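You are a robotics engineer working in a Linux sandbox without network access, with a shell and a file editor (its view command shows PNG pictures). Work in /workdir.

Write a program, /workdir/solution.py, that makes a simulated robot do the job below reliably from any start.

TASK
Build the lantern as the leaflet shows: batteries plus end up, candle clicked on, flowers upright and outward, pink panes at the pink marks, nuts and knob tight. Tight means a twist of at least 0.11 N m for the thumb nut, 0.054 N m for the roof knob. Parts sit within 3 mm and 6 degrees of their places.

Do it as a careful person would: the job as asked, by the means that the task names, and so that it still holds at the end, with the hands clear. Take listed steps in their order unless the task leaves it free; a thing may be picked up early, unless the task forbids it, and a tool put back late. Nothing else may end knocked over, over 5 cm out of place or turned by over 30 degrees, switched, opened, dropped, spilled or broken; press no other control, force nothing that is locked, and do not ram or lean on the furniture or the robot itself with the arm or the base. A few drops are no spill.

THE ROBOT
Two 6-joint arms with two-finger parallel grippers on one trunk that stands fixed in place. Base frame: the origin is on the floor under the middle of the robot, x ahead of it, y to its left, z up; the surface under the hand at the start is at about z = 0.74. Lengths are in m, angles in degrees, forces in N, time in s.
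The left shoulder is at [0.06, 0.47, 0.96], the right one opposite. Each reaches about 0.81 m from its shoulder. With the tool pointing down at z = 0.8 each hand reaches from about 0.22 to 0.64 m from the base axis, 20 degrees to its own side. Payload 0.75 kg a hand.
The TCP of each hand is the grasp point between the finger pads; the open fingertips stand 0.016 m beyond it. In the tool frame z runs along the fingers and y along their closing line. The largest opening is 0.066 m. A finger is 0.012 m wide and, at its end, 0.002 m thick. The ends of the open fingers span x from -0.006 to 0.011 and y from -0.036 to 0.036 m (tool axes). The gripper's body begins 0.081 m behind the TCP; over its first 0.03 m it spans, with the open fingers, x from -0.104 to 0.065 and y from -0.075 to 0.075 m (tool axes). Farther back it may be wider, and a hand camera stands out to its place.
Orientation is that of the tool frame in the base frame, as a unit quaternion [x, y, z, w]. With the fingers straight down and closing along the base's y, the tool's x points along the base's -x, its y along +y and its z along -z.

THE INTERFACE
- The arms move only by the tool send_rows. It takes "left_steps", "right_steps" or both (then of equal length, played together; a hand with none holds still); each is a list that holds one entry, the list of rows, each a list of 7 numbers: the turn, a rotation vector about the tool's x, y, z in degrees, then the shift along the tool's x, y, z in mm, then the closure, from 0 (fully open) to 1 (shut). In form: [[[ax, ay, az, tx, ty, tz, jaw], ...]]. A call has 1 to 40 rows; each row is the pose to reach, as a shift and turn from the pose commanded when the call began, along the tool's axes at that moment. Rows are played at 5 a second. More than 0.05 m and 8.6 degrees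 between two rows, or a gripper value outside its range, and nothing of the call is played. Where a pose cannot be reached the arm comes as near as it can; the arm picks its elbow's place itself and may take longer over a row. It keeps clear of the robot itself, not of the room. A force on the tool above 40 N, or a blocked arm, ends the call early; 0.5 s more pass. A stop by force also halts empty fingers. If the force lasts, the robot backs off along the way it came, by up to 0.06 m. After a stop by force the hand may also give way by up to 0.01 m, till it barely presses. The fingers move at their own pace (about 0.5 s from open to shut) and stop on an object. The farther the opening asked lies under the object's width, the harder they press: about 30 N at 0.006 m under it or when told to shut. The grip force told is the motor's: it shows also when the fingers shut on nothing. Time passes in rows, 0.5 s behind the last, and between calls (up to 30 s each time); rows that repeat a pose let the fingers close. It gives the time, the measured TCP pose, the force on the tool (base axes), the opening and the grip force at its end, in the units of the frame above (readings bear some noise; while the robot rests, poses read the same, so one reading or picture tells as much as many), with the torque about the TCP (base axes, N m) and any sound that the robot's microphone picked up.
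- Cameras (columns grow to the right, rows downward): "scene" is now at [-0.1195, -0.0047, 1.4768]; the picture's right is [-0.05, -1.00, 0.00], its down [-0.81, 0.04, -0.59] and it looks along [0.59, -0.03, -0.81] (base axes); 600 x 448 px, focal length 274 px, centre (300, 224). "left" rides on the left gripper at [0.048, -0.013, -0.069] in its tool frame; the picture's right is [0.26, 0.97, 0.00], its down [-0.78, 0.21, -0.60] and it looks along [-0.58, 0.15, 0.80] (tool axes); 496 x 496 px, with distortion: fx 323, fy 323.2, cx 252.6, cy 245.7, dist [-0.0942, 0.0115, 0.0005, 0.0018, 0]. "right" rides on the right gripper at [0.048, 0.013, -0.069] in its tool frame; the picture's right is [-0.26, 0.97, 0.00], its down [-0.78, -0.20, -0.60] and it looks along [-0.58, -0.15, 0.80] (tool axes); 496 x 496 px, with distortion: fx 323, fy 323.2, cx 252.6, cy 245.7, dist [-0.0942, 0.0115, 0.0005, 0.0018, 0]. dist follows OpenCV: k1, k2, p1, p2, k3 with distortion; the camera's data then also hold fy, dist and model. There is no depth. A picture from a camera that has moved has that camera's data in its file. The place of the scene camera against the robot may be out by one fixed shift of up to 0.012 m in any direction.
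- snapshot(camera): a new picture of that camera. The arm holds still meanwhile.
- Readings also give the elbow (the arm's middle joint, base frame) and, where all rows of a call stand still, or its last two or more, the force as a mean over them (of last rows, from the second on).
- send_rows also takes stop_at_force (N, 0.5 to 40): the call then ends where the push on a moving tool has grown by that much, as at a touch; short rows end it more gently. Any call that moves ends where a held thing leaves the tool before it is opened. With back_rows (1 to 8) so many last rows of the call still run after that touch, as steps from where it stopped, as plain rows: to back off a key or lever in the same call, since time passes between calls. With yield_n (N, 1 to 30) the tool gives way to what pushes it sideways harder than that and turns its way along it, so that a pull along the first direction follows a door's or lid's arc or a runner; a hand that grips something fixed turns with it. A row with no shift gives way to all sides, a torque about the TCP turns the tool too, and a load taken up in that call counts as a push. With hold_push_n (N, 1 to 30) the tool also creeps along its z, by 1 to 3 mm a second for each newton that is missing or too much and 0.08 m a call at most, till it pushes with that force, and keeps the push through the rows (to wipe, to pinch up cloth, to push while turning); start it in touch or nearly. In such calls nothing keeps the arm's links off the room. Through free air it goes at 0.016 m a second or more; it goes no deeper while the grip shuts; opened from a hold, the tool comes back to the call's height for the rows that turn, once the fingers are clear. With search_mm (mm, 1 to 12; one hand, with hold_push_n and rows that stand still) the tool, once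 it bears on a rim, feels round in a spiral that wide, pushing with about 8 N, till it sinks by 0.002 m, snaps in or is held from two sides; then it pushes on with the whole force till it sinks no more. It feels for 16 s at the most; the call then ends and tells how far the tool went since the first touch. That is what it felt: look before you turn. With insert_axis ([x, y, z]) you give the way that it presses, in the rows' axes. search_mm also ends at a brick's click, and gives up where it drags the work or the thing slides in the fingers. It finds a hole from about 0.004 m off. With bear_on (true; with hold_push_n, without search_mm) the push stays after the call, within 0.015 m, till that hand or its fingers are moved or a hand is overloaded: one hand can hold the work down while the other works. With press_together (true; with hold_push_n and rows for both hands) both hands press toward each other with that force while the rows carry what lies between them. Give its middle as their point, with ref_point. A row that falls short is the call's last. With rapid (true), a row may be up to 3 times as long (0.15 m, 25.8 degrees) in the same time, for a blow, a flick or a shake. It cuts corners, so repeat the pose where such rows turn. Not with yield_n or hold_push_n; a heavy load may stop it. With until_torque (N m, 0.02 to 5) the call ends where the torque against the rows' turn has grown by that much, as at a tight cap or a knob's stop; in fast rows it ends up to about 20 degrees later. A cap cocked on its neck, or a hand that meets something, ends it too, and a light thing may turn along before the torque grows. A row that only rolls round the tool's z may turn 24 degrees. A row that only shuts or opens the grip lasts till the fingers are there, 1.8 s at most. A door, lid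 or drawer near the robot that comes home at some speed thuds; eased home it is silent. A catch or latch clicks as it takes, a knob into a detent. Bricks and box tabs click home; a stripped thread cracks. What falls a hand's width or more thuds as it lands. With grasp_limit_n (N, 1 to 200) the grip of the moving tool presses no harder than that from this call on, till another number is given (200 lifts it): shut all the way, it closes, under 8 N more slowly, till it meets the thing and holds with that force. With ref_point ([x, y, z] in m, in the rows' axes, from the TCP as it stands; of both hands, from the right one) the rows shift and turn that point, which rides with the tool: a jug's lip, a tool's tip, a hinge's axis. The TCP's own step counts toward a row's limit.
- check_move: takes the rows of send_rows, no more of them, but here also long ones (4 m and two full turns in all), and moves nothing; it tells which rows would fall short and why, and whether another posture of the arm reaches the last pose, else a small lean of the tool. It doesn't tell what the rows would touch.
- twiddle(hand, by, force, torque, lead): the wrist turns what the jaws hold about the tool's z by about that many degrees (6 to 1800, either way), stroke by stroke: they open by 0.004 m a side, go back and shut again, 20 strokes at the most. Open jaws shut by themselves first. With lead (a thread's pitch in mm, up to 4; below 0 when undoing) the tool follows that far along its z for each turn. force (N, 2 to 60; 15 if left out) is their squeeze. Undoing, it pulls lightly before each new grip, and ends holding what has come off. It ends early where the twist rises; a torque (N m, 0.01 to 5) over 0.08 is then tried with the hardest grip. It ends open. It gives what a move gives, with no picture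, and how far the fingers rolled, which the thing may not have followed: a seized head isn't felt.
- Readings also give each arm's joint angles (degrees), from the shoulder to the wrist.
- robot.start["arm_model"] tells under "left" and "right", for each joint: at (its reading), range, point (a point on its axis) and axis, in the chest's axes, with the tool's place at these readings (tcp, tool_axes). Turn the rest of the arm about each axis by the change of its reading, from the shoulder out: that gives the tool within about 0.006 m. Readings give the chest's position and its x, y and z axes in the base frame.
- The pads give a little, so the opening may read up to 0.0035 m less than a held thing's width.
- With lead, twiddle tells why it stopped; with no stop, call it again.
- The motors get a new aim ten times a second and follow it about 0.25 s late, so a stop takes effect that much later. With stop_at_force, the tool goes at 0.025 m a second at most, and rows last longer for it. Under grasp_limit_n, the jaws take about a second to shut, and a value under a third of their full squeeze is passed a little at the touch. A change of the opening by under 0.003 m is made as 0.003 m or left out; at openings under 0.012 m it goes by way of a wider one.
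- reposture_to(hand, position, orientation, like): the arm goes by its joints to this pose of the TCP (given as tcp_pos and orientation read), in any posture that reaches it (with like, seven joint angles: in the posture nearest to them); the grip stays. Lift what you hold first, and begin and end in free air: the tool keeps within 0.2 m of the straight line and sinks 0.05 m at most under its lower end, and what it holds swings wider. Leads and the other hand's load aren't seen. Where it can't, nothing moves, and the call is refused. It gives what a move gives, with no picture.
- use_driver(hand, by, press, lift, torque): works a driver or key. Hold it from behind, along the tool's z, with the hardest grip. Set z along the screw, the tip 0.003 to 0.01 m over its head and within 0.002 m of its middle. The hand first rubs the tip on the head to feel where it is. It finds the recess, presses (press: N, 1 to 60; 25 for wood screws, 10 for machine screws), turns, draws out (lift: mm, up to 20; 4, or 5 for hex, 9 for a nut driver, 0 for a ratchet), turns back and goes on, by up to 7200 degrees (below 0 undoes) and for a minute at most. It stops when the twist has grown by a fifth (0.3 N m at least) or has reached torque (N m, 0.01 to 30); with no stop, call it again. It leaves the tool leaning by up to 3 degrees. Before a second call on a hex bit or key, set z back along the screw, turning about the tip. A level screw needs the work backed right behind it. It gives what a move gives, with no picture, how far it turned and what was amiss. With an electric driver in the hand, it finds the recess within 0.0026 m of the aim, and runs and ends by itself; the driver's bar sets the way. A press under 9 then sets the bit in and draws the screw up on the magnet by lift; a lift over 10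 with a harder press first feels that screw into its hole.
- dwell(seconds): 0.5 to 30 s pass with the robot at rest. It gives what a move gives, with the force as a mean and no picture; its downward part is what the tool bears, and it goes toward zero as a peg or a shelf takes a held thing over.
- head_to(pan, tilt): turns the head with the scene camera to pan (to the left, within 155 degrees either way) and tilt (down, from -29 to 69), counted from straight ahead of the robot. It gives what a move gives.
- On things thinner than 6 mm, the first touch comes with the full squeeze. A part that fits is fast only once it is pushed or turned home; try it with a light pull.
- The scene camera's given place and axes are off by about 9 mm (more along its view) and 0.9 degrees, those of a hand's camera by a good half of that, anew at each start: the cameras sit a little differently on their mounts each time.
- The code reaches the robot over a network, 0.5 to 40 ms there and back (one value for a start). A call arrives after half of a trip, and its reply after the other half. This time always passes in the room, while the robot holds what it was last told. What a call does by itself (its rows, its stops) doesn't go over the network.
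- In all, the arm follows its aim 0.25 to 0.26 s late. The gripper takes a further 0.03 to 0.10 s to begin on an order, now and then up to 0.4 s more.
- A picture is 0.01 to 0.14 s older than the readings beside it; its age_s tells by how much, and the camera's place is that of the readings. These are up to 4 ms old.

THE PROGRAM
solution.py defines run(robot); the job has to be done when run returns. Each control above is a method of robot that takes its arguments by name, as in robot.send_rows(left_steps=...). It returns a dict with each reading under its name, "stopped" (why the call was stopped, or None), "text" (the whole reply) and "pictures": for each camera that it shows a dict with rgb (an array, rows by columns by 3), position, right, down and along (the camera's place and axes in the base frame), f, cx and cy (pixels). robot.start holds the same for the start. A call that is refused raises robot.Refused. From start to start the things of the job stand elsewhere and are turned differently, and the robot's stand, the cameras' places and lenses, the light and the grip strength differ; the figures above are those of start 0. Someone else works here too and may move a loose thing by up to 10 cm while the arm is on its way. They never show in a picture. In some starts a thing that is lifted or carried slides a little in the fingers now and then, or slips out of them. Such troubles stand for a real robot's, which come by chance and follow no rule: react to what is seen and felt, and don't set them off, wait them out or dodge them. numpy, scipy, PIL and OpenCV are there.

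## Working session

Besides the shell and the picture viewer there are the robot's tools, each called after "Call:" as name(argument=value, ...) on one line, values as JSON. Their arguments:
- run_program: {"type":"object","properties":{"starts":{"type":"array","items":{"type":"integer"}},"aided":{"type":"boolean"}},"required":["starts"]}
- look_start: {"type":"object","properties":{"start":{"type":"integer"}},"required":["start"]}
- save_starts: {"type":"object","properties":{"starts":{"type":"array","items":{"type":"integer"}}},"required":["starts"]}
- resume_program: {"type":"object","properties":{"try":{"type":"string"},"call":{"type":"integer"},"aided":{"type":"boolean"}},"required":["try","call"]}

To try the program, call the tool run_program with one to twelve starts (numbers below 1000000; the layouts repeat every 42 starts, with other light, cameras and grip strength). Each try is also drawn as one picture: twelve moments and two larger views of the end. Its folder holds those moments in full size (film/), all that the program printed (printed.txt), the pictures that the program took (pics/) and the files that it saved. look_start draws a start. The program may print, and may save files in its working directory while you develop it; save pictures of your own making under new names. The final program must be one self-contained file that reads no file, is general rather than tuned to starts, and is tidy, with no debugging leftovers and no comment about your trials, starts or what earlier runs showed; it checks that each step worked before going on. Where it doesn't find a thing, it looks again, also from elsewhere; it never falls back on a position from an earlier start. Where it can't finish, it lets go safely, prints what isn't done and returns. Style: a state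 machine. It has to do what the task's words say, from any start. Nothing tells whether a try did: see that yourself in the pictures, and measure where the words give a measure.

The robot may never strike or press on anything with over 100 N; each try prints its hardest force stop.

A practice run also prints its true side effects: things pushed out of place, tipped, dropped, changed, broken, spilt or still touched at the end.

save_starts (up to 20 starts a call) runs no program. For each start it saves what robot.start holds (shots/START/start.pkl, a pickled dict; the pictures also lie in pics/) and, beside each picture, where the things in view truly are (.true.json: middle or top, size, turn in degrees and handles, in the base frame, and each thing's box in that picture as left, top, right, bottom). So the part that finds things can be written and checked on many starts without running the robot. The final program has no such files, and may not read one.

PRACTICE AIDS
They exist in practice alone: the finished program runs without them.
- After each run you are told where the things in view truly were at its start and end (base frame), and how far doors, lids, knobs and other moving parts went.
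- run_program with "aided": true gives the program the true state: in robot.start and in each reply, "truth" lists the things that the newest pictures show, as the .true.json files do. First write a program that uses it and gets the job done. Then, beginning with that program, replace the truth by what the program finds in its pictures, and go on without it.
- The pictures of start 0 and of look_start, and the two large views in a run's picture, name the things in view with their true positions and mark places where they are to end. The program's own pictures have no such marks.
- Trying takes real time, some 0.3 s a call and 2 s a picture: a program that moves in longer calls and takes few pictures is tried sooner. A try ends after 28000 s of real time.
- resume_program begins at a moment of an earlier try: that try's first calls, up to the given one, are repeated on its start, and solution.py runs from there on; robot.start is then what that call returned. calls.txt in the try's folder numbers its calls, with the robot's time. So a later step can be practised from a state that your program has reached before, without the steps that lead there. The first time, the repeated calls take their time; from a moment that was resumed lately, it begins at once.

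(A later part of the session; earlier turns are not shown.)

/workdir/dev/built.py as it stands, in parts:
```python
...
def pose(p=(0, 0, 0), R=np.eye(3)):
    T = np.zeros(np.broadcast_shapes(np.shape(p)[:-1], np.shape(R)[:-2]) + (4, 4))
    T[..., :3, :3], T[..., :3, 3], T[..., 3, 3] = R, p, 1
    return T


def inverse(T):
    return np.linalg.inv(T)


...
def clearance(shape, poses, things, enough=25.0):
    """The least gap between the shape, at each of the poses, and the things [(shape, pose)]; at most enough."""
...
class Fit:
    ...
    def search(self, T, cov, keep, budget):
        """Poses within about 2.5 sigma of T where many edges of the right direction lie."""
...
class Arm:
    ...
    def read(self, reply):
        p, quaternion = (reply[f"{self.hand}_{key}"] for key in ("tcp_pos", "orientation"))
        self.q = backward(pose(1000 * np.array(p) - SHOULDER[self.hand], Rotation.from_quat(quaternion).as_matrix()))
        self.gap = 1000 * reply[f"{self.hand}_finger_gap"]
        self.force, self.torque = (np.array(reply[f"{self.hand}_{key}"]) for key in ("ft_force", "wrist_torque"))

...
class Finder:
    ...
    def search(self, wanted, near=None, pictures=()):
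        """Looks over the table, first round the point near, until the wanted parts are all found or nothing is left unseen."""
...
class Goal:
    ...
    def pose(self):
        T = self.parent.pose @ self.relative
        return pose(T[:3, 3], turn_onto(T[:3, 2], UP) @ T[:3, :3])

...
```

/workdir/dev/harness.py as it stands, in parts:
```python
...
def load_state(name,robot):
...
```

```bash
cd /workdir; cat src/s55_cell.py
```

```text
from s50_arm import *


# ---------------------------------------------------------------- the work cell: room to move, and looking

class Cell:
    """Both arms and all that is known to be around them; home is where the lantern is kept while it is built."""

    def __init__(self, robot):
        self.robot, self.kit = robot, np.eye(4)
        self.arms = [Arm(robot, hand) for hand in HANDS]
        self.arms[0].partner, self.arms[1].partner = self.arms[::-1]
        self.racks, self.ground = (racks_shape(), np.eye(4)), (ground_shape(), np.eye(4))
        self.fixed, self.leaflet, self.unknown = [self.racks, self.ground], [], []
        self.base, self.home = Part(BASE, np.eye(4)), np.zeros(3)
        self.parts = [self.base] + racked_parts()
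        self.parts += [Part(kind, None) for kind in (HOLDER, BATTERY, BATTERY, CANDLE, NUT, NUT, NUT, NUT, ROOF, KNOB)]
        self.random = np.random.default_rng(0)

    def lay_out(self, kit, leaflet):
        """Takes the kit's pose in the robot's frame, which also places the robot's own stand."""
        self.kit, self.leaflet = kit, leaflet
        for arm in self.arms:
            arm.cal = Calibration(arm.hand, kit)
        surroundings = Shape()
        surroundings.solid(apply(inverse(kit), cuboid((-200, 175), (-700, 700), (700, 845))), 40)
        surroundings.solid(cuboid((-900, 500), (WALL - 300, WALL), (-200, 900)), 1e4)
        self.fixed += [(surroundings, np.eye(4))] + leaflet

    def expect_anything(self, anything):
        """While parts are being looked for, the hands keep over all that could stand on the table."""
        shape = Shape()
        shape.solid(cuboid((-300, 220), (-540, 500), (TABLE, 90)), 1e3)
        self.unknown = [(shape, np.eye(4))] * anything

    def loose(self, *kinds):
        return [part for part in self.parts if part.kind in kinds and not part.built]

    def lost(self):
        return [part for part in self.parts if part.pose is None]

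    def snapshot(self, camera):
        return Picture(self.robot.snapshot(camera=camera)["pictures"][camera])

    def holder(self, part):
        return next((arm for arm in self.arms if part and arm.held is part), None)

    def things(self, without=()):
        """All that stands still."""
        held = [arm.held for arm in self.arms]
        return self.fixed + [(p.shape, p.pose) for p in self.parts if p.pose is not None and p not in held and p not in without]

    def burden(self, arm, without=()):
        """A forearm, its gripper and what that holds, as things."""
        load = [(arm.held.shape, arm.tool @ arm.grip)] if arm.held and arm.held not in without else []
        return [(FOREARM_SHAPE, arm.cal.forearm(arm.q)), (arm.shape, arm.tool)] + load

    def room(self, arm, q, enough=25.0, reserved=()):
        """The clearance of the arm, with what it holds, in each of the postures."""
        other = arm.partner
        things, T = self.things() + self.burden(other) + self.unknown + list(reserved), arm.cal.tool(q)
        gap = np.minimum(clearance(arm.shape, T, things, enough), clearance(FOREARM_SHAPE, arm.cal.forearm(q), things, enough))
        if arm.held:
            gap = np.minimum(gap, clearance(arm.held.shape, T @ arm.grip, things, enough))
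        return np.minimum.reduce([gap, self.elbow_room(arm, q, other.q), arm.cal.forearm(q)[..., 1, 3] - WALL - 100])

    def apart(self, arm, q):
        """The clearance between the arm in each of the postures and the other arm."""
        things = self.burden(arm.partner)
        return np.minimum.reduce([clearance(arm.shape, arm.cal.tool(q), things, 60.0), self.elbow_room(arm, q, arm.partner.q) + 15,
                                  clearance(FOREARM_SHAPE, arm.cal.forearm(q), things, 60.0)])

    def elbow_room(self, arm, q, other_q):
        """The clearance between the two arms' links."""
        blend = np.array([[np.interp(t, range(4), row) for row in np.eye(4)] for t in np.r_[0.5, 0.75, np.linspace(1, 3, 9)]])
        mine, theirs = (blend @ a.cal.skeleton(np.atleast_2d(joints)) for a, joints in ((arm, q), (arm.partner, other_q)))
        return length(mine[:, :, None] - theirs[:, None]).min((1, 2)) - 85

    def escapes(self, arm, q, margin):
        """Ways out from a posture, as (corners, room at the end): none, and straight ones that get no tighter."""
        T, here = arm.cal.tool(q), self.room(arm, q[None], margin)[0]
        ways, back = [([], here)], -T[:3, 2]
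        for direction in (UP, back, unit(UP + back), unit(back * (1, 1, 0.1))):
            line = arm.cal.joints(shifted(T, np.arange(10, 171, 10)[:, None] * direction))
            line = line[np.cumprod(joint_room(line) > -4 * DEG) > 0]
            room = self.room(arm, line, margin) if len(line) else np.zeros(0)
            room = room[np.cumprod(room > max(here - 1.5, min(here, 0.5))) > 0]
            free = [k for k in range(3, len(room)) if room[k] >= margin] or list(range(len(room)))[-1:]
            ways += [(list(line[k % 3:k + 1:3]), room[k]) for k in free[:7:6]]
        return ways

    def route(self, arm, goal, margin=20.0):
        """The corners of a joint path to the goal that keeps clear of everything, or None; a part is carried level if it can be."""
        start = arm.aim
        outs, ins = self.escapes(arm, start, margin), self.escapes(arm, goal, margin)
        if ins[0][1] < 0.5:
            return None

        def clear(out, vias, way_in):
            path = subdivide([([start] + out[0])[-1], *vias, ([goal] + way_in[0])[-1]], 10.0)
            T = arm.cal.tool(path)
            need = np.minimum(np.minimum(out[1] - 1 + 0.2 * travel(T, T[0]), way_in[1] - 1 + 0.2 * travel(T, T[-1])), margin)
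            return all((self.room(arm, path[k::3], margin) >= need[k::3]).all() for k in range(min(3, len(path))))

        def corners(out, vias, way_in):
            return out[0] + vias + way_in[0][::-1] + [goal]

        def effort(option):
            steps = np.diff([start, *corners(*option)], axis=0) * (2, 2, 1.5, 0.6, 0.6, 0.4)
            return np.abs(steps).max(1).sum() - 0.03 * (option[0][1] + option[2][1])

        options = []
        for out, way_in in itertools.product(outs, ins):
            ends = np.array([([start] + out[0])[-1], ([goal] + way_in[0])[-1]])
            options += [(out, [q - (0, lift * DEG, 0, 0, 0, 0) for q in ends if lift], way_in) for lift in (0, 12, 30)]
            for rise in (0, 25) if arm.held else ():
                T = arm.cal.tool(ends)
                T[:, 2, 3] = T[:, 2, 3].max() + rise
                level = arm.cal.joints(T)
                options += [(out, list(level), way_in)] * bool(joint_room(level).min() > 0 and np.abs(level - ends).max() < 70 * DEG)
        options.sort(key=effort)
        for _ in range(80):
            via = (start + goal) / 2 + self.random.normal((0, -20, 0, 0, 0, 0), (15, 15, 20, 30, 25, 40)) * DEG
            out, way_in = (ways[self.random.integers(len(ways))] for ways in (outs, ins))
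            options.append((out, [np.clip(via, JOINT_LOW, JOINT_HIGH)], way_in))
        free = itertools.islice((corners(*option) for option in options if clear(*option)), 4)
        return next((way for way in free if arm.reaches(subdivide([start, *way], 25.0))), None)

    def try_going(self, arm, goal, margin=20.0):
        """Moves an arm to a posture round all that is in the way, if there is such a way; it goes slowly where room is scarce."""
        if arm.astray and self.room(arm, arm.q[None])[0] > 15:
            arm.repose(arm.q)
        corners = self.route(arm, goal, margin)
        if not corners:
            return False
        path = subdivide([arm.aim, *corners], 4.0)
        room = minimum_filter1d(np.repeat(self.room(arm, path[::3]), 3)[:len(path)], 9)
        stopped = arm.sweep(path, np.clip(2 * room - 2, 6, 28.0 if arm.held else 40.0))
        if stopped:
            raise Trouble(f"the {arm.hand} arm was stopped: {stopped}")
        return True

    def go(self, arm, goal):
        """Moves an arm to a posture; the other one makes way if it must and can."""
        other = arm.partner
        if not other.held and not self.parked(other):
            if self.apart(arm, goal)[0] > 40 and self.try_going(arm, goal):
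                return
            self.park(other)
        if not self.try_going(arm, goal) and not self.try_going(arm, goal, 9.0):
            raise Trouble(f"no free way for the {arm.hand} arm")

    def open_hand(self, arm, gap):
        """Sets the opening of an empty hand, which first withdraws if the fingers have no room for that."""
        things = self.things() + self.burden(arm.partner)
        shapes = [gripper_shape(arm.hand, between) for between in np.linspace(arm.gap, gap, 4)[1:]]
        if abs(gap - arm.gap) > 3 and min(clearance(shape, arm.tool, things)[0] for shape in shapes) < 8:
            self.park(arm)
        arm.open_to(gap)

    def rest_posture(self, arm):
        return np.array([-8 if arm.hand == "left" else 8, -28, 105, 0, 75, 0]) * DEG

    def parked(self, arm):
        return np.abs(arm.aim - self.rest_posture(arm)).max() < 3 * DEG

    def park(self, arm):
        """Brings an arm to rest; one that finds no way out is first raised a little."""
        for margin, rise in ((20.0, 0), (6.0, 0), (6.0, 40)):
            if rise:
                arm.glide(shifted(arm.tool, rise * UP), 4.0, partly=True)
            if self.parked(arm) or self.try_going(arm, self.rest_posture(arm), margin):
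                return
        raise Trouble(f"the {arm.hand} arm cannot withdraw")
```

```bash
cd /workdir/dev; grep -h "robot's body" ../runs/04[456]_*/printed.txt | cut -c1-170 | head -40; grep -c "robot's body" ../runs/04[456]_*/printed.txt | grep -v ":0"; cat ../src/s60_plan.py
```

```text
   ?? call 875 right hand (row 12: the arm would meet the robot's body; short by 0.001 m and 6.0 degrees; no clear p
   ?? call 876 right hand (row 15: the arm would meet the robot's body; short by 0.003 m and 6.0 degrees; no clear p
   ?? call 877 right hand (row 14: the arm would meet the robot's body; short by 0.004 m and 0.0 degrees; no clear p
   ?? call 878 right hand (row 15: the arm would meet the robot's body; short by 0.003 m and 7.0 degrees; no clear p
   ?? call 879 right hand (row 12: the arm would meet the robot's body; short by 0.001 m and 6.0 degrees; no clear p
   ?? call 880 right hand (row 15: the arm would meet the robot's body; short by 0.003 m and 6.0 degrees; no clear p
   ?? call 881 right hand (row 15: the arm would meet the robot's body; short by 0.003 m and 7.0 degrees; no clear p
   ?? call 882 right hand (row 16: the arm would meet the robot's body; short by 0.003 m and 7.0 degrees; no clear p
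   ?? call 1093 right hand (row 29: the arm would meet the robot's body; short by 0.014 m and 0.0 degrees; no clear p
   ?? call 1094 right hand (row 31: the arm would meet the robot's body; short by 0.014 m and 0.0 degrees; no clear p
   ?? call 1095 right hand (row 29: the arm would meet the robot's body; short by 0.014 m and 0.0 degrees; no clear p
   ?? call 1096 right hand (row 30: the arm would meet the robot's body; short by 0.014 m and 0.0 degrees; no clear p
   ?? call 1097 right hand (row 25: the arm would meet the robot's body; short by 0.007 m and 6.0 degrees; no clear p
   ?? call 1098 right hand (row 25: the arm would meet the robot's body; short by 0.009 m and 0.0 degrees; no clear p
   ?? call 1099 right hand (row 29: the arm would meet the robot's body; short by 0.006 m and 5.0 degrees; no clear p
   ?? call 1100 right hand (row 28: the arm would meet the robot's body; short by 0.01 m and 0.0 degrees; no clear po
   ?? call 1562 left hand  (row 21: the arm would meet the robot's body; short by 0.007 m and 0.0 degrees; no clear p
   ?? call 1563 left hand  (row 21: the arm would meet the robot's body; short by 0.007 m and 0.0 degrees; no clear p
   ?? call 1564 left hand  (row 21: the arm would meet the robot's body; short by 0.007 m and 0.0 degrees; no clear p
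   ?? call 1565 left hand  (row 22: the arm would meet the robot's body; short by 0.007 m and 0.0 degrees; no clear p
   ?? call 1566 left hand  (row 14: the arm would meet the robot's body; short by 0.005 m and 6.0 degrees; no clear p
   ?? call 1567 left hand  (row 18: the arm would meet the robot's body; short by 0.006 m and 7.0 degrees; no clear p
   ?? call 1568 left hand  (row 18: the arm would meet the robot's body; short by 0.006 m and 7.0 degrees; no clear p
   ?? call 1569 left hand  (row 17: the arm would meet the robot's body; short by 0.013 m and 0.0 degrees; no clear p
   ?? call 1280 right hand (row 22: the arm would meet the robot's body; short by 0.014 m and 0.0 degrees; no clear p
   ?? call 1281 right hand (row 22: the arm would meet the robot's body; short by 0.014 m and 0.0 degrees; no clear p
   ?? call 1282 right hand (row 23: the arm would meet the robot's body; short by 0.015 m and 0.0 degrees; no clear p
   ?? call 1283 right hand (row 24: the arm would meet the robot's body; short by 0.014 m and 0.0 degrees; no clear p
   ?? call 1284 right hand (row 20: the arm would meet the robot's body; short by 0.005 m and 0.0 degrees; no clear p
   ?? call 1285 right hand (row 21: the arm would meet the robot's body; short by 0.004 m and 0.0 degrees; no clear p
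   ?? call 1286 right hand (row 21: the arm would meet the robot's body; short by 0.004 m and 0.0 degrees; no clear p
   ?? call 1287 right hand (row 21: the arm would meet the robot's body; short by 0.005 m and 0.0 degrees; no clear p
   !! call 1391 right hand out of reach, approached as far as the arm can: row 2 (row 2: the arm would meet the robot's body; short by 0.004 m and 0.0 degrees)
   !! call 1392 right hand out of reach, approached as far as the arm can: row 2 (row 2: the arm would meet the robot's body; short by 0.004 m and 1.0 degrees)
   !! call 1393 right hand out of reach, approached as far as the arm can: row 2 (row 2: the arm would meet the robot's body; short by 0.004 m and 1.0 degrees)
   !! call 1394 right hand out of reach, approached as far as the arm can: row 2 (row 2: the arm would meet the robot's body; short by 0.004 m and 1.0 degrees)
   !! call 1412 right hand out of reach, approached as far as the arm can: row 3 (row 3: the arm would meet the robot's body; short by 0.003 m and 0.0 degrees)
   !! call 1413 right hand out of reach, approached as far as the arm can: row 2 (row 2: the arm would meet the robot's body; short by 0.004 m and 1.0 degrees)
   !! call 1414 right hand out of reach, approached as far as the arm can: row 2 (row 2: the arm would meet the robot's body; short by 0.004 m and 1.0 degrees)
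   !! call 886 left hand out of reach, approached as far as the arm can: row 29 (row 29: the arm would meet the robot's body; short by 0.008 m and 2.0 degrees)
../runs/045_start139/printed.txt:16
../runs/045_start161/printed.txt:8
../runs/045_start164/printed.txt:8
../runs/046_start196/printed.txt:7
../runs/046_start205/printed.txt:5
from s58_find import *


# ---------------------------------------------------------------- choosing grips

NEVER = 1e3


class Stance:
    """How an arm holds a part at one place: the poses, and the way in and out for the open hand."""

    def __init__(self, arm, part_pose, tool, width, opening, way, cost):
        self.arm, self.part_pose, self.tool, self.width = arm, part_pose, tool, width
        self.opening, self.way, self.cost = opening, way, cost


class Stroke:
    """A grip on a round part and the angles about the upright between which the arm can swing it, clockwise."""

    def __init__(self, arm, grip, width, first, angle, cost):
        self.arm, self.grip, self.width, self.first, self.angle, self.cost = arm, grip, width, first, angle, cost

    def tools(self, centre, start=0.0, end=1.0, sink=0.0):
        """The tool's poses, about 7.5 degrees apart, along a share of the stroke."""
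        share = np.linspace(0, 1, int(abs(end - start) * self.angle / (7.4 * DEG)) + 2)
        angles = self.first - (start + (end - start) * share) * self.angle
        return pose(centre - sink * share[:, None] * UP, rot_z(angles)) @ self.grip

    def postures(self, *way):
        return self.arm.cal.joints(self.tools(*way))


def reach_cost(q):
    room = joint_room(q)
    return np.where(room > 0, 5 * np.exp(-np.maximum(room, 0) / (3 * DEG)) + np.exp(-np.maximum(room, 0) / (12 * DEG)), NEVER)


def gap_cost(gap, least):
    return np.where(gap > least, 3 * np.exp(-np.maximum(gap - least, 0) / 4), NEVER)


def doubt(stance, failed):
    """The extra cost of a stance that is much like those that have failed."""
    return sum(4 * np.exp(-length(offset(stance.tool, other.tool) * np.repeat([1 / 30, 1 / (15 * DEG)], 3)) ** 2) for other in failed)


class Planner:
    """Finds a chain of grips that brings a part to its place, by hand-overs or set-downs if need be."""

    def __init__(self, cell):
        self.cell, self.failed = cell, []

    def stances(self, arm, part, places, tools, widths, rise, play, askew=False):
        """For each grip the best stance with the part at one of the places, or None.

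        The hand must be able to rise by rise with the part, and to come and go opened by play; its tips may brush the ground.
        If the places are askew, the part lies as it was seen until the fingers turn it.
        """
        things = [(thing[0], shifted(thing[1], -2 * UP)) if thing is self.cell.ground else thing for thing in self.cell.things([part])]
        around, itself = things + [(part.shape, part.pose)] * askew, [(part.shape, np.eye(4))]
        best = [None] * len(tools)
        for width in np.unique(widths):
            g, v = combinations(np.flatnonzero(widths == width), range(len(places)))
            T = places[v] @ tools[g]
            heights = np.linspace(0, rise, int(rise / 30) + 2)
            cost = np.max([reach_cost(arm.cal.joints(shifted(T, h * UP))) for h in (0, rise)], 0)
            g, v, T, cost = (a[cost < NEVER] for a in (g, v, T, cost))
            opening = min(WIDEST, width + play)
            hand, gap = gripper_shape(arm.hand, opening), np.full(len(T), 14.0)
            gap = np.minimum(gap, clearance(FOREARM_SHAPE, arm.cal.forearm(arm.cal.joints(T)), things, 22.0) - 8) if len(T) else gap
            for shape, h in [(hand, 0)] + [(gripper_shape(arm.hand, width), h) for h in heights]:
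                k = np.flatnonzero(gap > 0)
                if len(k):
                    room = clearance(shape, shifted(T[k], h * UP), around if shape is hand else things, 14.0)
                    gap[k] = np.minimum(gap[k], room if shape is hand else room + 1 if h else 3 * room)
            g, v, T, cost, gap = (a[gap > 0] for a in (g, v, T, cost, gap))
            if not len(T):
                continue
            upward = unit(UP - T[:, 2, 1:2] * T[:, :3, 1])
            for way in (-T[:, :3, 2], unit(upward - T[:, :3, 2]), upward):
                free = gap
                for d in (12, 25, 45):
                    free = np.minimum(free, clearance(hand, shifted(T, d * way), around, 14.0) + 0.05 * d)
                free = np.where(clearance(hand, inverse(places[v]) @ shifted(T, 45 * way), itself, 8.0) < 2, -1, free)
                total = np.maximum(cost, reach_cost(arm.cal.joints(shifted(T, 45 * way)))) + gap_cost(free, 0.5) + 1.5 * askew
                for k in np.flatnonzero(total < NEVER):
                    if best[g[k]] is None or total[k] < best[g[k]].cost - 0.05:
                        best[g[k]] = Stance(arm, places[v[k]], T[k], width, opening, way[k], total[k])
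        return best

    def ranked(self, part, places, rise, play, askew=False):
        """(arm, number of the grip, stance) for all grips that serve at one of the places, best first."""
        kind, found = part.kind, []
        for arm in [arm for arm in self.cell.arms if arm.held in (None, part)]:
            for g, stance in enumerate(self.stances(arm, part, places, kind.tools, kind.widths, rise, play, askew)):
                if stance:
                    stance.cost += kind.costs[g] / 2 + doubt(stance, self.failed)
                    found.append((arm, g, stance))
        return sorted(found, key=lambda entry: entry[2].cost)

    def takes(self, part, lift=30.0):
        """The ranked grips on a part where it lies; failing easy ones, also those that turn or tip a light part into line."""
        kind, T = part.kind, part.pose
        found = self.ranked(part, kind.variants(T), lift, 14)
        if kind in (BATTERY, HOLDER, NUT, ROOF, KNOB) and not (found and found[0][2].cost < 4):
            if kind in (HOLDER, ROOF) or abs(T[2, 2]) < 0.5:
                places = [kind.variants(about(part.middle, rot_z(a * DEG)) @ T) for a in (-24, -12, 12, 24)]
            else:
                pinch = (25 + 17 * T[2, 2] if kind is BATTERY else 10) * UP
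                places = [kind.variants(T) @ about(pinch, rot_x(a * DEG)) for a in (-12, 12)]
            found += self.ranked(part, np.vstack(places), lift, 20, True)
        return sorted(found, key=lambda entry: entry[2].cost)

    def effort(self, part):
        """The cost of the easiest grip on a part where it lies."""
        return min([stance.cost for _, _, stance in self.takes(part)[:1]] + [30])

    def errands(self, part):
        """What has to be done first if posts or a pane bar the way to a part.

        Posts are stood aside. A pane stands only in its slot, so the other hand keeps it while the part itself is moved.
        """
        cell, everything = self.cell, self.cell.parts
        near = sorted((p for p in cell.loose(POST, *PANES) if p.pose is not None), key=lambda p: length(p.middle - part.middle))[:2]
        least, blockers, taker = self.effort(part), [], None
        for group in [[p] for p in near] + [near] * all(p.kind is POST for p in near):
            if least > 6 and group:
                cell.parts = [p for p in everything if p not in group]
                takes, cell.parts = self.takes(part), everything
                if takes and takes[0][2].cost + 2.5 * len(group) < least:
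                    least, blockers, taker = takes[0][2].cost + 2.5 * len(group), group, takes[0][0]
        if all(p.kind is POST for p in blockers):
            return [Errand(post) for post in blockers]
        pane = blockers[0]
        stand = Part(STAND, pose((*min(STANDS, key=lambda stand: length(pane.middle[:2] - stand)), 0)))
        return [Errand(pane, taker.partner), Errand(part), Goal(pane.kind, stand, np.eye(4), 16, hover=28, part=pane)]

    def meeting(self, part, giver, held, width, taker, g):
        """Where and how the taker can get grip g on a part that the giver holds by the tool pose held."""
        kind = part.kind
        wanted = kind.variants(np.eye(4)) @ kind.tools[g]
        opening = min(WIDEST, kind.widths[g] + 16)
        mine, theirs = gripper_shape(giver.hand, min(WIDEST, width + 12)), gripper_shape(taker.hand, opening)
        giving = [(gripper_shape(giver.hand, width), held), (mine, held), (mine, held @ pose((0, 0, -15)))]
        gap = np.min([clearance(gripper_shape(taker.hand, kind.widths[g]), wanted, giving, 12.0)]
                     + [clearance(theirs, wanted @ pose((0, 0, -d)), giving[:1], 12.0) for d in (0, 10, 25)], 0)
        best = None, NEVER
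        for k in np.argsort(-gap, kind="stable")[:6]:
            if gap[k] < 3:
                break
            heading, pitch, roll, x, y = combinations(np.arange(-100, 101, 20) * DEG, np.arange(10, 111, 20) * DEG,
                                                      np.arange(0, 360, 30) * DEG, (400, 470), (-120, 0, 120))
            toward = -1 if giver.hand == "left" else 1
            T = inverse(self.cell.kit) @ pose(np.c_[x, y, 1060 + 0 * x], aimed(toward * 70 * DEG + heading, pitch, roll))
            place = T @ inverse(held)
            q_giver, q_taker = giver.cal.joints(T), taker.cal.joints(place @ wanted[k])
            cost = (gap_cost(gap[k], 3) + reach_cost(q_giver) + reach_cost(q_taker) + 0.5 * (1 - place[:, 2, 2])
                    + reach_cost(taker.cal.joints(place @ wanted[k] @ pose((0, 0, -50))))
                    + reach_cost(giver.cal.joints(T @ pose((0, 0, -50)))))
            for n in np.argsort(cost)[:8]:
                if cost[n] < best[1] and self.cell.elbow_room(giver, q_giver[n], q_taker[n])[0] > 15:
                    things = self.cell.things([part])
                    if min(clearance(shape, at, things)[0] for shape, at in
                           ((mine, T[n]), (theirs, place[n] @ wanted[k]), (part.shape, place[n]))) > 22:
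                        tool = place[n] @ wanted[k]
                        best = (q_giver[n], Stance(taker, place[n], tool, kind.widths[g], opening, -tool[:3, 2], cost[n])), cost[n]
        return best

    def free_spots(self, part):
        """Poses in which the part can stand on the mat with the most room around it; tall parts and low ones are kept apart."""
        cell = self.cell
        x, y = combinations(np.arange(MAT[0] + 30, MAT[1] - 20, 15), np.arange(MAT[2] + 40, MAT[3] - 30, 15))
        spots = pose(np.c_[x, y, 0 * x])
        shunned = [cell.base] + cell.loose(HOLDER, BATTERY, CANDLE) if part.kind is POST else cell.loose(POST, *PANES)
        apart = np.min([np.hypot(x - p.middle[0], y - p.middle[1]) for p in shunned if p.pose is not None] + [0 * x + 220], 0)
        room = clearance(part.shape, spots, [thing for thing in cell.things([part]) if thing is not cell.ground], 45.0)
        merit = np.where(room > 8, 0.6 * room + 0.22 * apart - 0.04 * np.abs(y + cell.kit[1, 3]), -NEVER)
        chosen = []
        while len(chosen) < 5 and merit.max() > -NEVER:
            chosen.append(spots[merit.argmax()])
            merit[length(spots[:, :3, 3] - chosen[-1][:3, 3]) < 60] = -NEVER
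        return chosen

    def resting_places(self, part):
        """Poses in which a part can be left: a pane in a free stand, anything else on the mat, upright ones first."""
        panes = [p for p in self.cell.loose(*PANES) if p.pose is not None and p is not part]
        for stand in STANDS if part.kind in PANES else ():
            if all(length(pane.middle[:2] - stand) > 20 for pane in panes):
                yield pose((*stand, 0))
        for R, spot, yaw in itertools.product(part.kind.rests or [np.eye(3)], self.free_spots(part), np.arange(8) * np.pi / 4):
            T = spot @ pose(R=rot_z(yaw) @ R) @ pose(-part.kind.middle)
            yield shifted(T, -apply(T, part.shape.skin)[:, 2].min() * UP)

    def put_away(self, arm):
        """An easy stance that rests the held part."""
        part, best = arm.held, None
        for T in self.resting_places(part):
            stance = self.stances(arm, part, part.kind.variants(T), inverse(arm.grip)[None], np.array([arm.width]), 30, 10)[0]
            if stance and (not best or stance.cost < best.cost - 0.5):
                best = stance
            if best and best.cost < 2:
                break
        if not best:
            raise Trouble(f"found no place to put the {part.kind.name} down")
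        return best

    def stroke(self, part, centre):
        """The best of the widest turns that the arms can give a round part at centre by grips from above, or None."""
        kind, n, step, found = part.kind, 48, 7.5 * DEG, []
        things = self.cell.things([part])
        for arm, (tool, width) in itertools.product(self.cell.arms, zip(kind.tools, kind.widths)):
            pitch = angle_between(tool[:3, 2], -UP)
            T = pose(centre, rot_z(np.arange(n) * step)) @ tool
            q = arm.cal.joints(T)
            room = np.minimum(joint_room(q), joint_room(arm.cal.joints(shifted(T, 14 * UP))))
            k = np.flatnonzero(room > 3 * DEG)
            if pitch > 65 * DEG or not len(k):
                continue
            free = np.zeros(n, bool)
            free[k] = np.minimum(clearance(gripper_shape(arm.hand, width + 11), T[k], things, 5.0) + 8,
                                 clearance(FOREARM_SHAPE, arm.cal.forearm(q[k]), things, 12.0)) > 9
            joined = free & np.roll(free, -1) & (np.abs(q - np.roll(q, -1, 0)).max(1) < 20 * DEG)
            runs = [next((m for m in range(20) if not joined[(first + m) % n]), 20) for first in range(n)]
            first = max(range(n), key=lambda i: (runs[i], room[np.arange(i, i + runs[i] + 1) % n].min()))
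            if runs[first] > 3:
                found.append(Stroke(arm, tool, width, (first + runs[first]) * step, runs[first] * step, 20 / runs[first] + 0.5 * pitch))
        return min(found, key=lambda stroke: stroke.cost, default=None)

    def nearer_home(self):
        """A free place for the lantern, at most 22 mm from its first one, that is well within the reach of both arms."""
        cell = self.cell
        ideal = np.mean([arm.cal.shoulder[:3, 3] for arm in cell.arms], 0) + (380, 0, 0)
        places = np.vstack([ring(0, 0, 0, radius, 16) for radius in (0, 11, 22)])
        things = [thing for thing in cell.things([part for part in cell.parts if part.built]) if thing is not cell.ground]
        return places[np.argmin(length((places - ideal)[:, :2]) + 4 * gap_cost(clearance(BASE.shape, pose(places), things), 2))]

    def first_step(self, part, goal, lift):
        """The next move of the cheapest chain for a part: (name of the state, what it needs)."""
        kind = part.kind
        ends = self.ranked(part, goal.places, goal.rise, goal.play)
        while goal.drops[1:] and not (ends and ends[0][2].cost < 3.5):
            goal.drops = goal.drops[1:]
            ends = self.ranked(part, goal.places, goal.rise, goal.play)
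        holder = self.cell.holder(part)
        if holder:
            held = inverse(holder.grip)
            direct = self.stances(holder, part, goal.places, held[None], np.array([holder.width]), goal.rise, goal.play)[0]
            if direct:
                direct.cost += doubt(direct, self.failed)
            begins = [(holder, held, holder.width, 0.0, direct, None)]
        else:
            direct = {(arm, g): stance for arm, g, stance in ends}
            begins = [(arm, kind.tools[g], kind.widths[g], stance.cost, direct.get((arm, g)), stance)
                      for arm, g, stance in self.takes(part, lift)]
        best = min([(cost + end.cost, ("place", end), pick) for _, _, _, cost, end, pick in begins if end],
                   key=lambda chain: chain[0], default=(NEVER, None, None))
        for extra, step in ((4, self.by_hand_over), (5, self.by_set_down), (9, self.by_two_hand_overs)):
            if best[0] > extra + (4 if holder else 1) and begins and ends:
                costs = [(arm, g, stance.cost) for arm, g, stance in ends]
                chains = [(cost + extra, *rest) for cost, *rest in step(part, begins, costs, best[0] - extra)]
                best = min([best] + chains, key=lambda chain: chain[0])
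        if best[1] is None:
            raise Trouble(f"found no way to bring the {kind.name} to its place")
        self.chain = best
        return best[1] if holder else ("pick", best[2])

    def errand_step(self, errand):
        """The next move for a part that is to go aside or to be kept."""
        part, holder = errand.part, self.cell.holder(errand.part)
        if errand.done or (holder and holder is errand.keeper):
            return "advance", None
        if holder and not errand.keeper:
            return "set_down", self.put_away(holder)
        if holder:
            ends = [(errand.keeper, g, cost) for g, cost in enumerate(part.kind.costs)]
            chains = self.by_hand_over(part, [(holder, inverse(holder.grip), holder.width, 0.0, None, None)], ends, NEVER)
            moves = [move for _, move, _ in sorted(chains, key=lambda chain: chain[0])]
        else:
            moves = [("pick", stance) for _, _, stance in self.takes(part)]
        if not moves:
            raise Trouble(f"found no way to move the {part.kind.name} aside")
        return moves[0]

    def by_hand_over(self, part, begins, ends, bound):
        pairs = [(begin[3] + end[2], begin, end) for begin in begins for end in ends if begin[0] is not end[0]]
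        pairs.sort(key=lambda pair: pair[0] - 0.02 * min(60, length(apply(pair[1][1], PAD) - apply(part.kind.tools[pair[2][1]], PAD)))
                   - angle_between(pair[1][1][:3, 2], part.kind.tools[pair[2][1]][:3, 2]) / 2)
        found = 0
        for cost, (giver, held, width, _, _, pick), (taker, g, _) in pairs[:300]:
            if cost < bound and found < 6:
                meeting, more = self.meeting(part, giver, held, width, taker, g)
                if meeting:
                    found += 1
                    yield cost + more, ("hand_over", meeting), pick

    def by_two_hand_overs(self, part, begins, ends, bound):
        kind = part.kind
        for giver, held, width, cost, _, pick in begins[:3]:
            taker = giver.partner
            for g in np.argsort(kind.tools[:, :3, 2] @ held[:3, 2] - 0.01 * length(kind.tools[:, :3, 3] - held[:3, 3]))[:40:4]:
                meeting, more = self.meeting(part, giver, held, width, taker, g)
                if meeting:
                    onward = self.by_hand_over(part, [(taker, kind.tools[g], kind.widths[g], cost + more, None, None)], ends, bound)
                    for total, _, _ in itertools.islice(onward, 1):
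                        yield total, ("hand_over", meeting), pick
                        return

    def by_set_down(self, part, begins, ends, bound):
        kind = part.kind
        if kind in (POST, BATTERY, FRAME, *PANES):
            return
        for spot in self.free_spots(part):
            places, onward, there = kind.variants(spot), NEVER, []
            for arm in self.cell.arms:
                grips = [(g, cost) for owner, g, cost in ends if owner is arm][:12]
                mine = [begin for begin in begins if begin[0] is arm][:12]
                if grips:
                    index = [g for g, _ in grips]
                    again = self.stances(arm, part, places, kind.tools[index], kind.widths[index], 30, 14)
                    onward = min([onward] + [stance.cost + cost for stance, (_, cost) in zip(again, grips) if stance])
                if mine:
                    there += zip(mine, self.stances(arm, part, places, *(np.array([begin[n] for begin in mine]) for n in (1, 2)), 30, 10))
            for begin, stance in there:
                if stance and onward < bound:
                    yield begin[3] + stance.cost + onward, ("set_down", stance), begin[5]


class Goal:
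    """Where any part of a kind, or a certain part, belongs against a parent.

    It meets the mouth of its seat depth above that pose. It is let go, with the fingers opened by play,
    at the lowest of the heights drops that the hand can come down to.
    """

    def __init__(self, kind, parent, relative, depth, drops=(0.0,), play=8.0, hover=12.0, part=None):
        self.kind, self.parent, self.relative, self.part = kind, parent, relative, part
        self.depth, self.drops, self.play, self.hover = depth, drops, play, hover
        self.tried, self.detours = False, 0

    @property
    def drop(self):
        return self.drops[0]

    @property
    def rise(self):
        return self.depth - self.drop + self.hover

    @property
    def pose(self):
        T = self.parent.pose @ self.relative
        return pose(T[:3, 3], turn_onto(T[:3, 2], UP) @ T[:3, :3])

    @property
    def places(self):
        return self.kind.variants(shifted(self.pose, self.drop * UP))


class Errand:
    """A part that must make way: it is to be stood aside or, if an arm is named, to be kept in that hand."""

    def __init__(self, part, keeper=None):
        self.part, self.kind, self.keeper, self.done = part, part.kind, keeper, False
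```

```bash
cd /workdir/dev; cat > t_body.py <<'E'
from harness import *
import re,os
res=[]
for d in sorted(glob.glob('/workdir/runs/04[456]_start*')):
    log=pickle.load(open(d+'/log.pkl','rb'))
    b=load_state(sorted(glob.glob(d+'/ck*.pkl'),key=lambda f:int(re.search(r'ck(\d+)',f)[1]))[-1],None); cell=b.cell
    sur=[cell.fixed[2]]
    out=[]
    for n,name,r,k in log:
        for arm in cell.arms:
            if arm.hand+'_steps' in k:
                arm.read(r)
                T=inverse(cell.kit)@pose(1000*np.array(r[arm.hand+'_tcp_pos']),Rotation.from_quat(r[arm.hand+'_orientation']).as_matrix())
                if r[arm.hand+'_tcp_pos'][0]<0.33 and r[arm.hand+'_tcp_pos'][2]<0.9:
                    c=clearance(arm.shape,arm.tool,sur,40.)[0]; c2=clearance(arm.shape,T,sur,40.)[0]
                    if c<30 or 'body' in r['text']: out.append((round(float(c),1),round(float(c2),1),n,arm.hand[0],'BODY' if 'body' in r['text'] else ''))
    print(os.path.basename(d),sorted(out)[:4],[o for o in out if o[4]][:3])
E
time python t_body.py
```

```text
044_start101 [(17.1, 0.8, 1059, 'r', ''), (17.3, 1.1, 1058, 'r', ''), (28.0, 11.4, 1061, 'r', '')] []
044_start107 [(23.9, 18.3, 818, 'r', ''), (24.8, 23.7, 91, 'l', ''), (25.3, 21.9, 1248, 'r', ''), (27.8, 18.0, 1246, 'r', '')] []
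044_start110 [(22.3, 20.8, 1289, 'r', ''), (22.4, 20.8, 1288, 'r', ''), (22.5, 23.1, 138, 'r', ''), (22.6, 22.9, 139, 'r', '')] []
044_start114 [] []
044_start119 [(16.6, 9.2, 644, 'r', '')] []
044_start122 [(29.7, 29.5, 1644, 'l', '')] []
044_start123 [(5.0, 5.7, 920, 'r', ''), (5.4, 6.1, 919, 'r', ''), (5.5, 6.2, 921, 'r', ''), (6.0, 3.7, 922, 'r', '')] []
044_start86 [(2.3, 1.3, 225, 'r', ''), (3.1, 2.1, 226, 'r', ''), (3.2, 2.2, 227, 'r', ''), (5.7, 4.4, 1672, 'r', '')] []
044_start89 [(21.6, 8.5, 158, 'r', ''), (21.6, 8.5, 159, 'r', ''), (22.5, 6.4, 1550, 'l', ''), (22.5, 9.6, 160, 'r', '')] []
044_start92 [(26.9, 23.8, 64, 'r', '')] []
044_start96 [(9.7, -3.1, 227, 'r', ''), (9.7, -3.0, 226, 'r', ''), (12.0, 5.0, 1055, 'r', ''), (20.2, 14.8, 222, 'r', '')] []
044_start98 [(13.5, -0.1, 1474, 'r', ''), (15.4, 4.1, 1473, 'r', ''), (24.2, 10.9, 1477, 'r', ''), (24.3, 11.0, 1478, 'r', '')] []
045_start126 [(25.9, 22.1, 994, 'r', ''), (26.6, 21.8, 992, 'r', ''), (28.1, 22.5, 120, 'r', '')] []
045_start132 [(21.5, 17.8, 1500, 'l', ''), (23.4, 21.0, 699, 'r', ''), (25.3, 21.9, 1502, 'l', ''), (26.2, 22.2, 1505, 'l', '')] []
045_start136 [(4.9, 2.5, 143, 'r', ''), (5.1, 2.8, 142, 'r', ''), (5.8, 3.4, 141, 'r', ''), (7.7, 4.6, 67, 'r', '')] []
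045_start137 [(15.6, 24.0, 136, 'r', ''), (15.7, 23.9, 137, 'r', ''), (16.4, 15.1, 100, 'l', ''), (16.8, 15.4, 101, 'l', '')] []
045_start139 [(14.9, 7.3, 653, 'r', ''), (16.2, 8.2, 654, 'r', ''), (16.4, 8.5, 651, 'r', ''), (26.4, 13.2, 885, 'r', '')] []
045_start140 [] []
045_start143 [(10.2, 10.2, 1018, 'r', ''), (16.4, 16.7, 1020, 'r', ''), (19.1, 19.4, 1021, 'r', ''), (19.2, 19.6, 1024, 'r', '')] []
045_start144 [(11.9, 1.7, 1500, 'r', ''), (16.8, 8.3, 719, 'r', ''), (18.7, 6.8, 1504, 'r', ''), (19.0, 6.8, 1505, 'r', '')] []
045_start145 [(21.0, 21.1, 67, 'r', ''), (21.3, 22.4, 68, 'r', ''), (22.1, 23.8, 69, 'r', ''), (22.2, 24.0, 70, 'r', '')] []
045_start146 [(21.4, 18.6, 1390, 'r', ''), (22.7, 18.9, 1391, 'r', ''), (23.7, 26.3, 1392, 'r', ''), (24.9, 18.5, 1389, 'r', '')] []
045_start161 [(24.0, 24.4, 106, 'r', ''), (28.0, 16.6, 1579, 'l', '')] []
045_start164 [(21.0, 15.7, 1659, 'l', '')] []
046_start183 [(4.1, 0.6, 686, 'r', ''), (4.6, 0.7, 687, 'r', ''), (5.2, 3.0, 683, 'r', ''), (5.8, 3.2, 685, 'r', '')] []
046_start184 [(15.0, 27.7, 134, 'l', ''), (15.3, 27.2, 135, 'l', ''), (19.7, 32.3, 132, 'l', ''), (20.5, 33.0, 133, 'l', '')] []
046_start187 [(20.4, 15.1, 1475, 'r', ''), (20.6, 15.3, 1473, 'r', ''), (28.0, 22.9, 69, 'r', '')] []
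046_start189 [(9.0, 13.9, 1109, 'r', ''), (9.0, 14.2, 1115, 'r', ''), (9.2, 14.2, 1110, 'r', ''), (9.2, 14.6, 1113, 'r', '')] []
046_start193 [(27.2, 29.4, 1319, 'r', ''), (29.0, 31.9, 674, 'r', ''), (29.3, 32.2, 672, 'r', '')] []
046_start195 [(23.4, 24.8, 56, 'r', ''), (27.7, 32.6, 1039, 'r', ''), (29.3, 34.3, 68, 'r', ''), (29.6, 33.8, 67, 'r', '')] []
046_start196 [(3.2, -2.0, 1396, 'r', ''), (3.5, -1.7, 1395, 'r', ''), (3.5, -1.3, 1394, 'r', 'BODY'), (3.6, -1.2, 1393, 'r', 'BODY')] [(3.7, -1.0, 1391, 'r', 'BODY'), (3.6, -1.1, 1392, 'r', 'BODY'), (3.6, -1.2, 1393, 'r', 'BODY')]
046_start197 [(14.6, 9.3, 166, 'l', ''), (14.8, 9.6, 168, 'l', ''), (16.7, 11.5, 167, 'l', ''), (18.7, 11.4, 169, 'l', '')] []
046_start200 [] []
046_start202 [(4.7, 7.5, 143, 'l', ''), (5.4, 8.1, 142, 'l', ''), (19.2, 20.2, 141, 'l', '')] []
046_start204 [(15.5, 20.8, 1599, 'r', ''), (15.8, 21.2, 1598, 'r', ''), (21.3, 26.7, 1597, 'r', ''), (27.1, 32.8, 1066, 'r', '')] []
046_start205 [(22.8, 14.0, 1095, 'r', ''), (23.5, 14.3, 1093, 'r', ''), (26.0, 25.7, 252, 'r', ''), (26.6, -3.8, 128, 'l', '')] []
real	0m7.975s
user	0m7.776s
sys	0m0.109s
```

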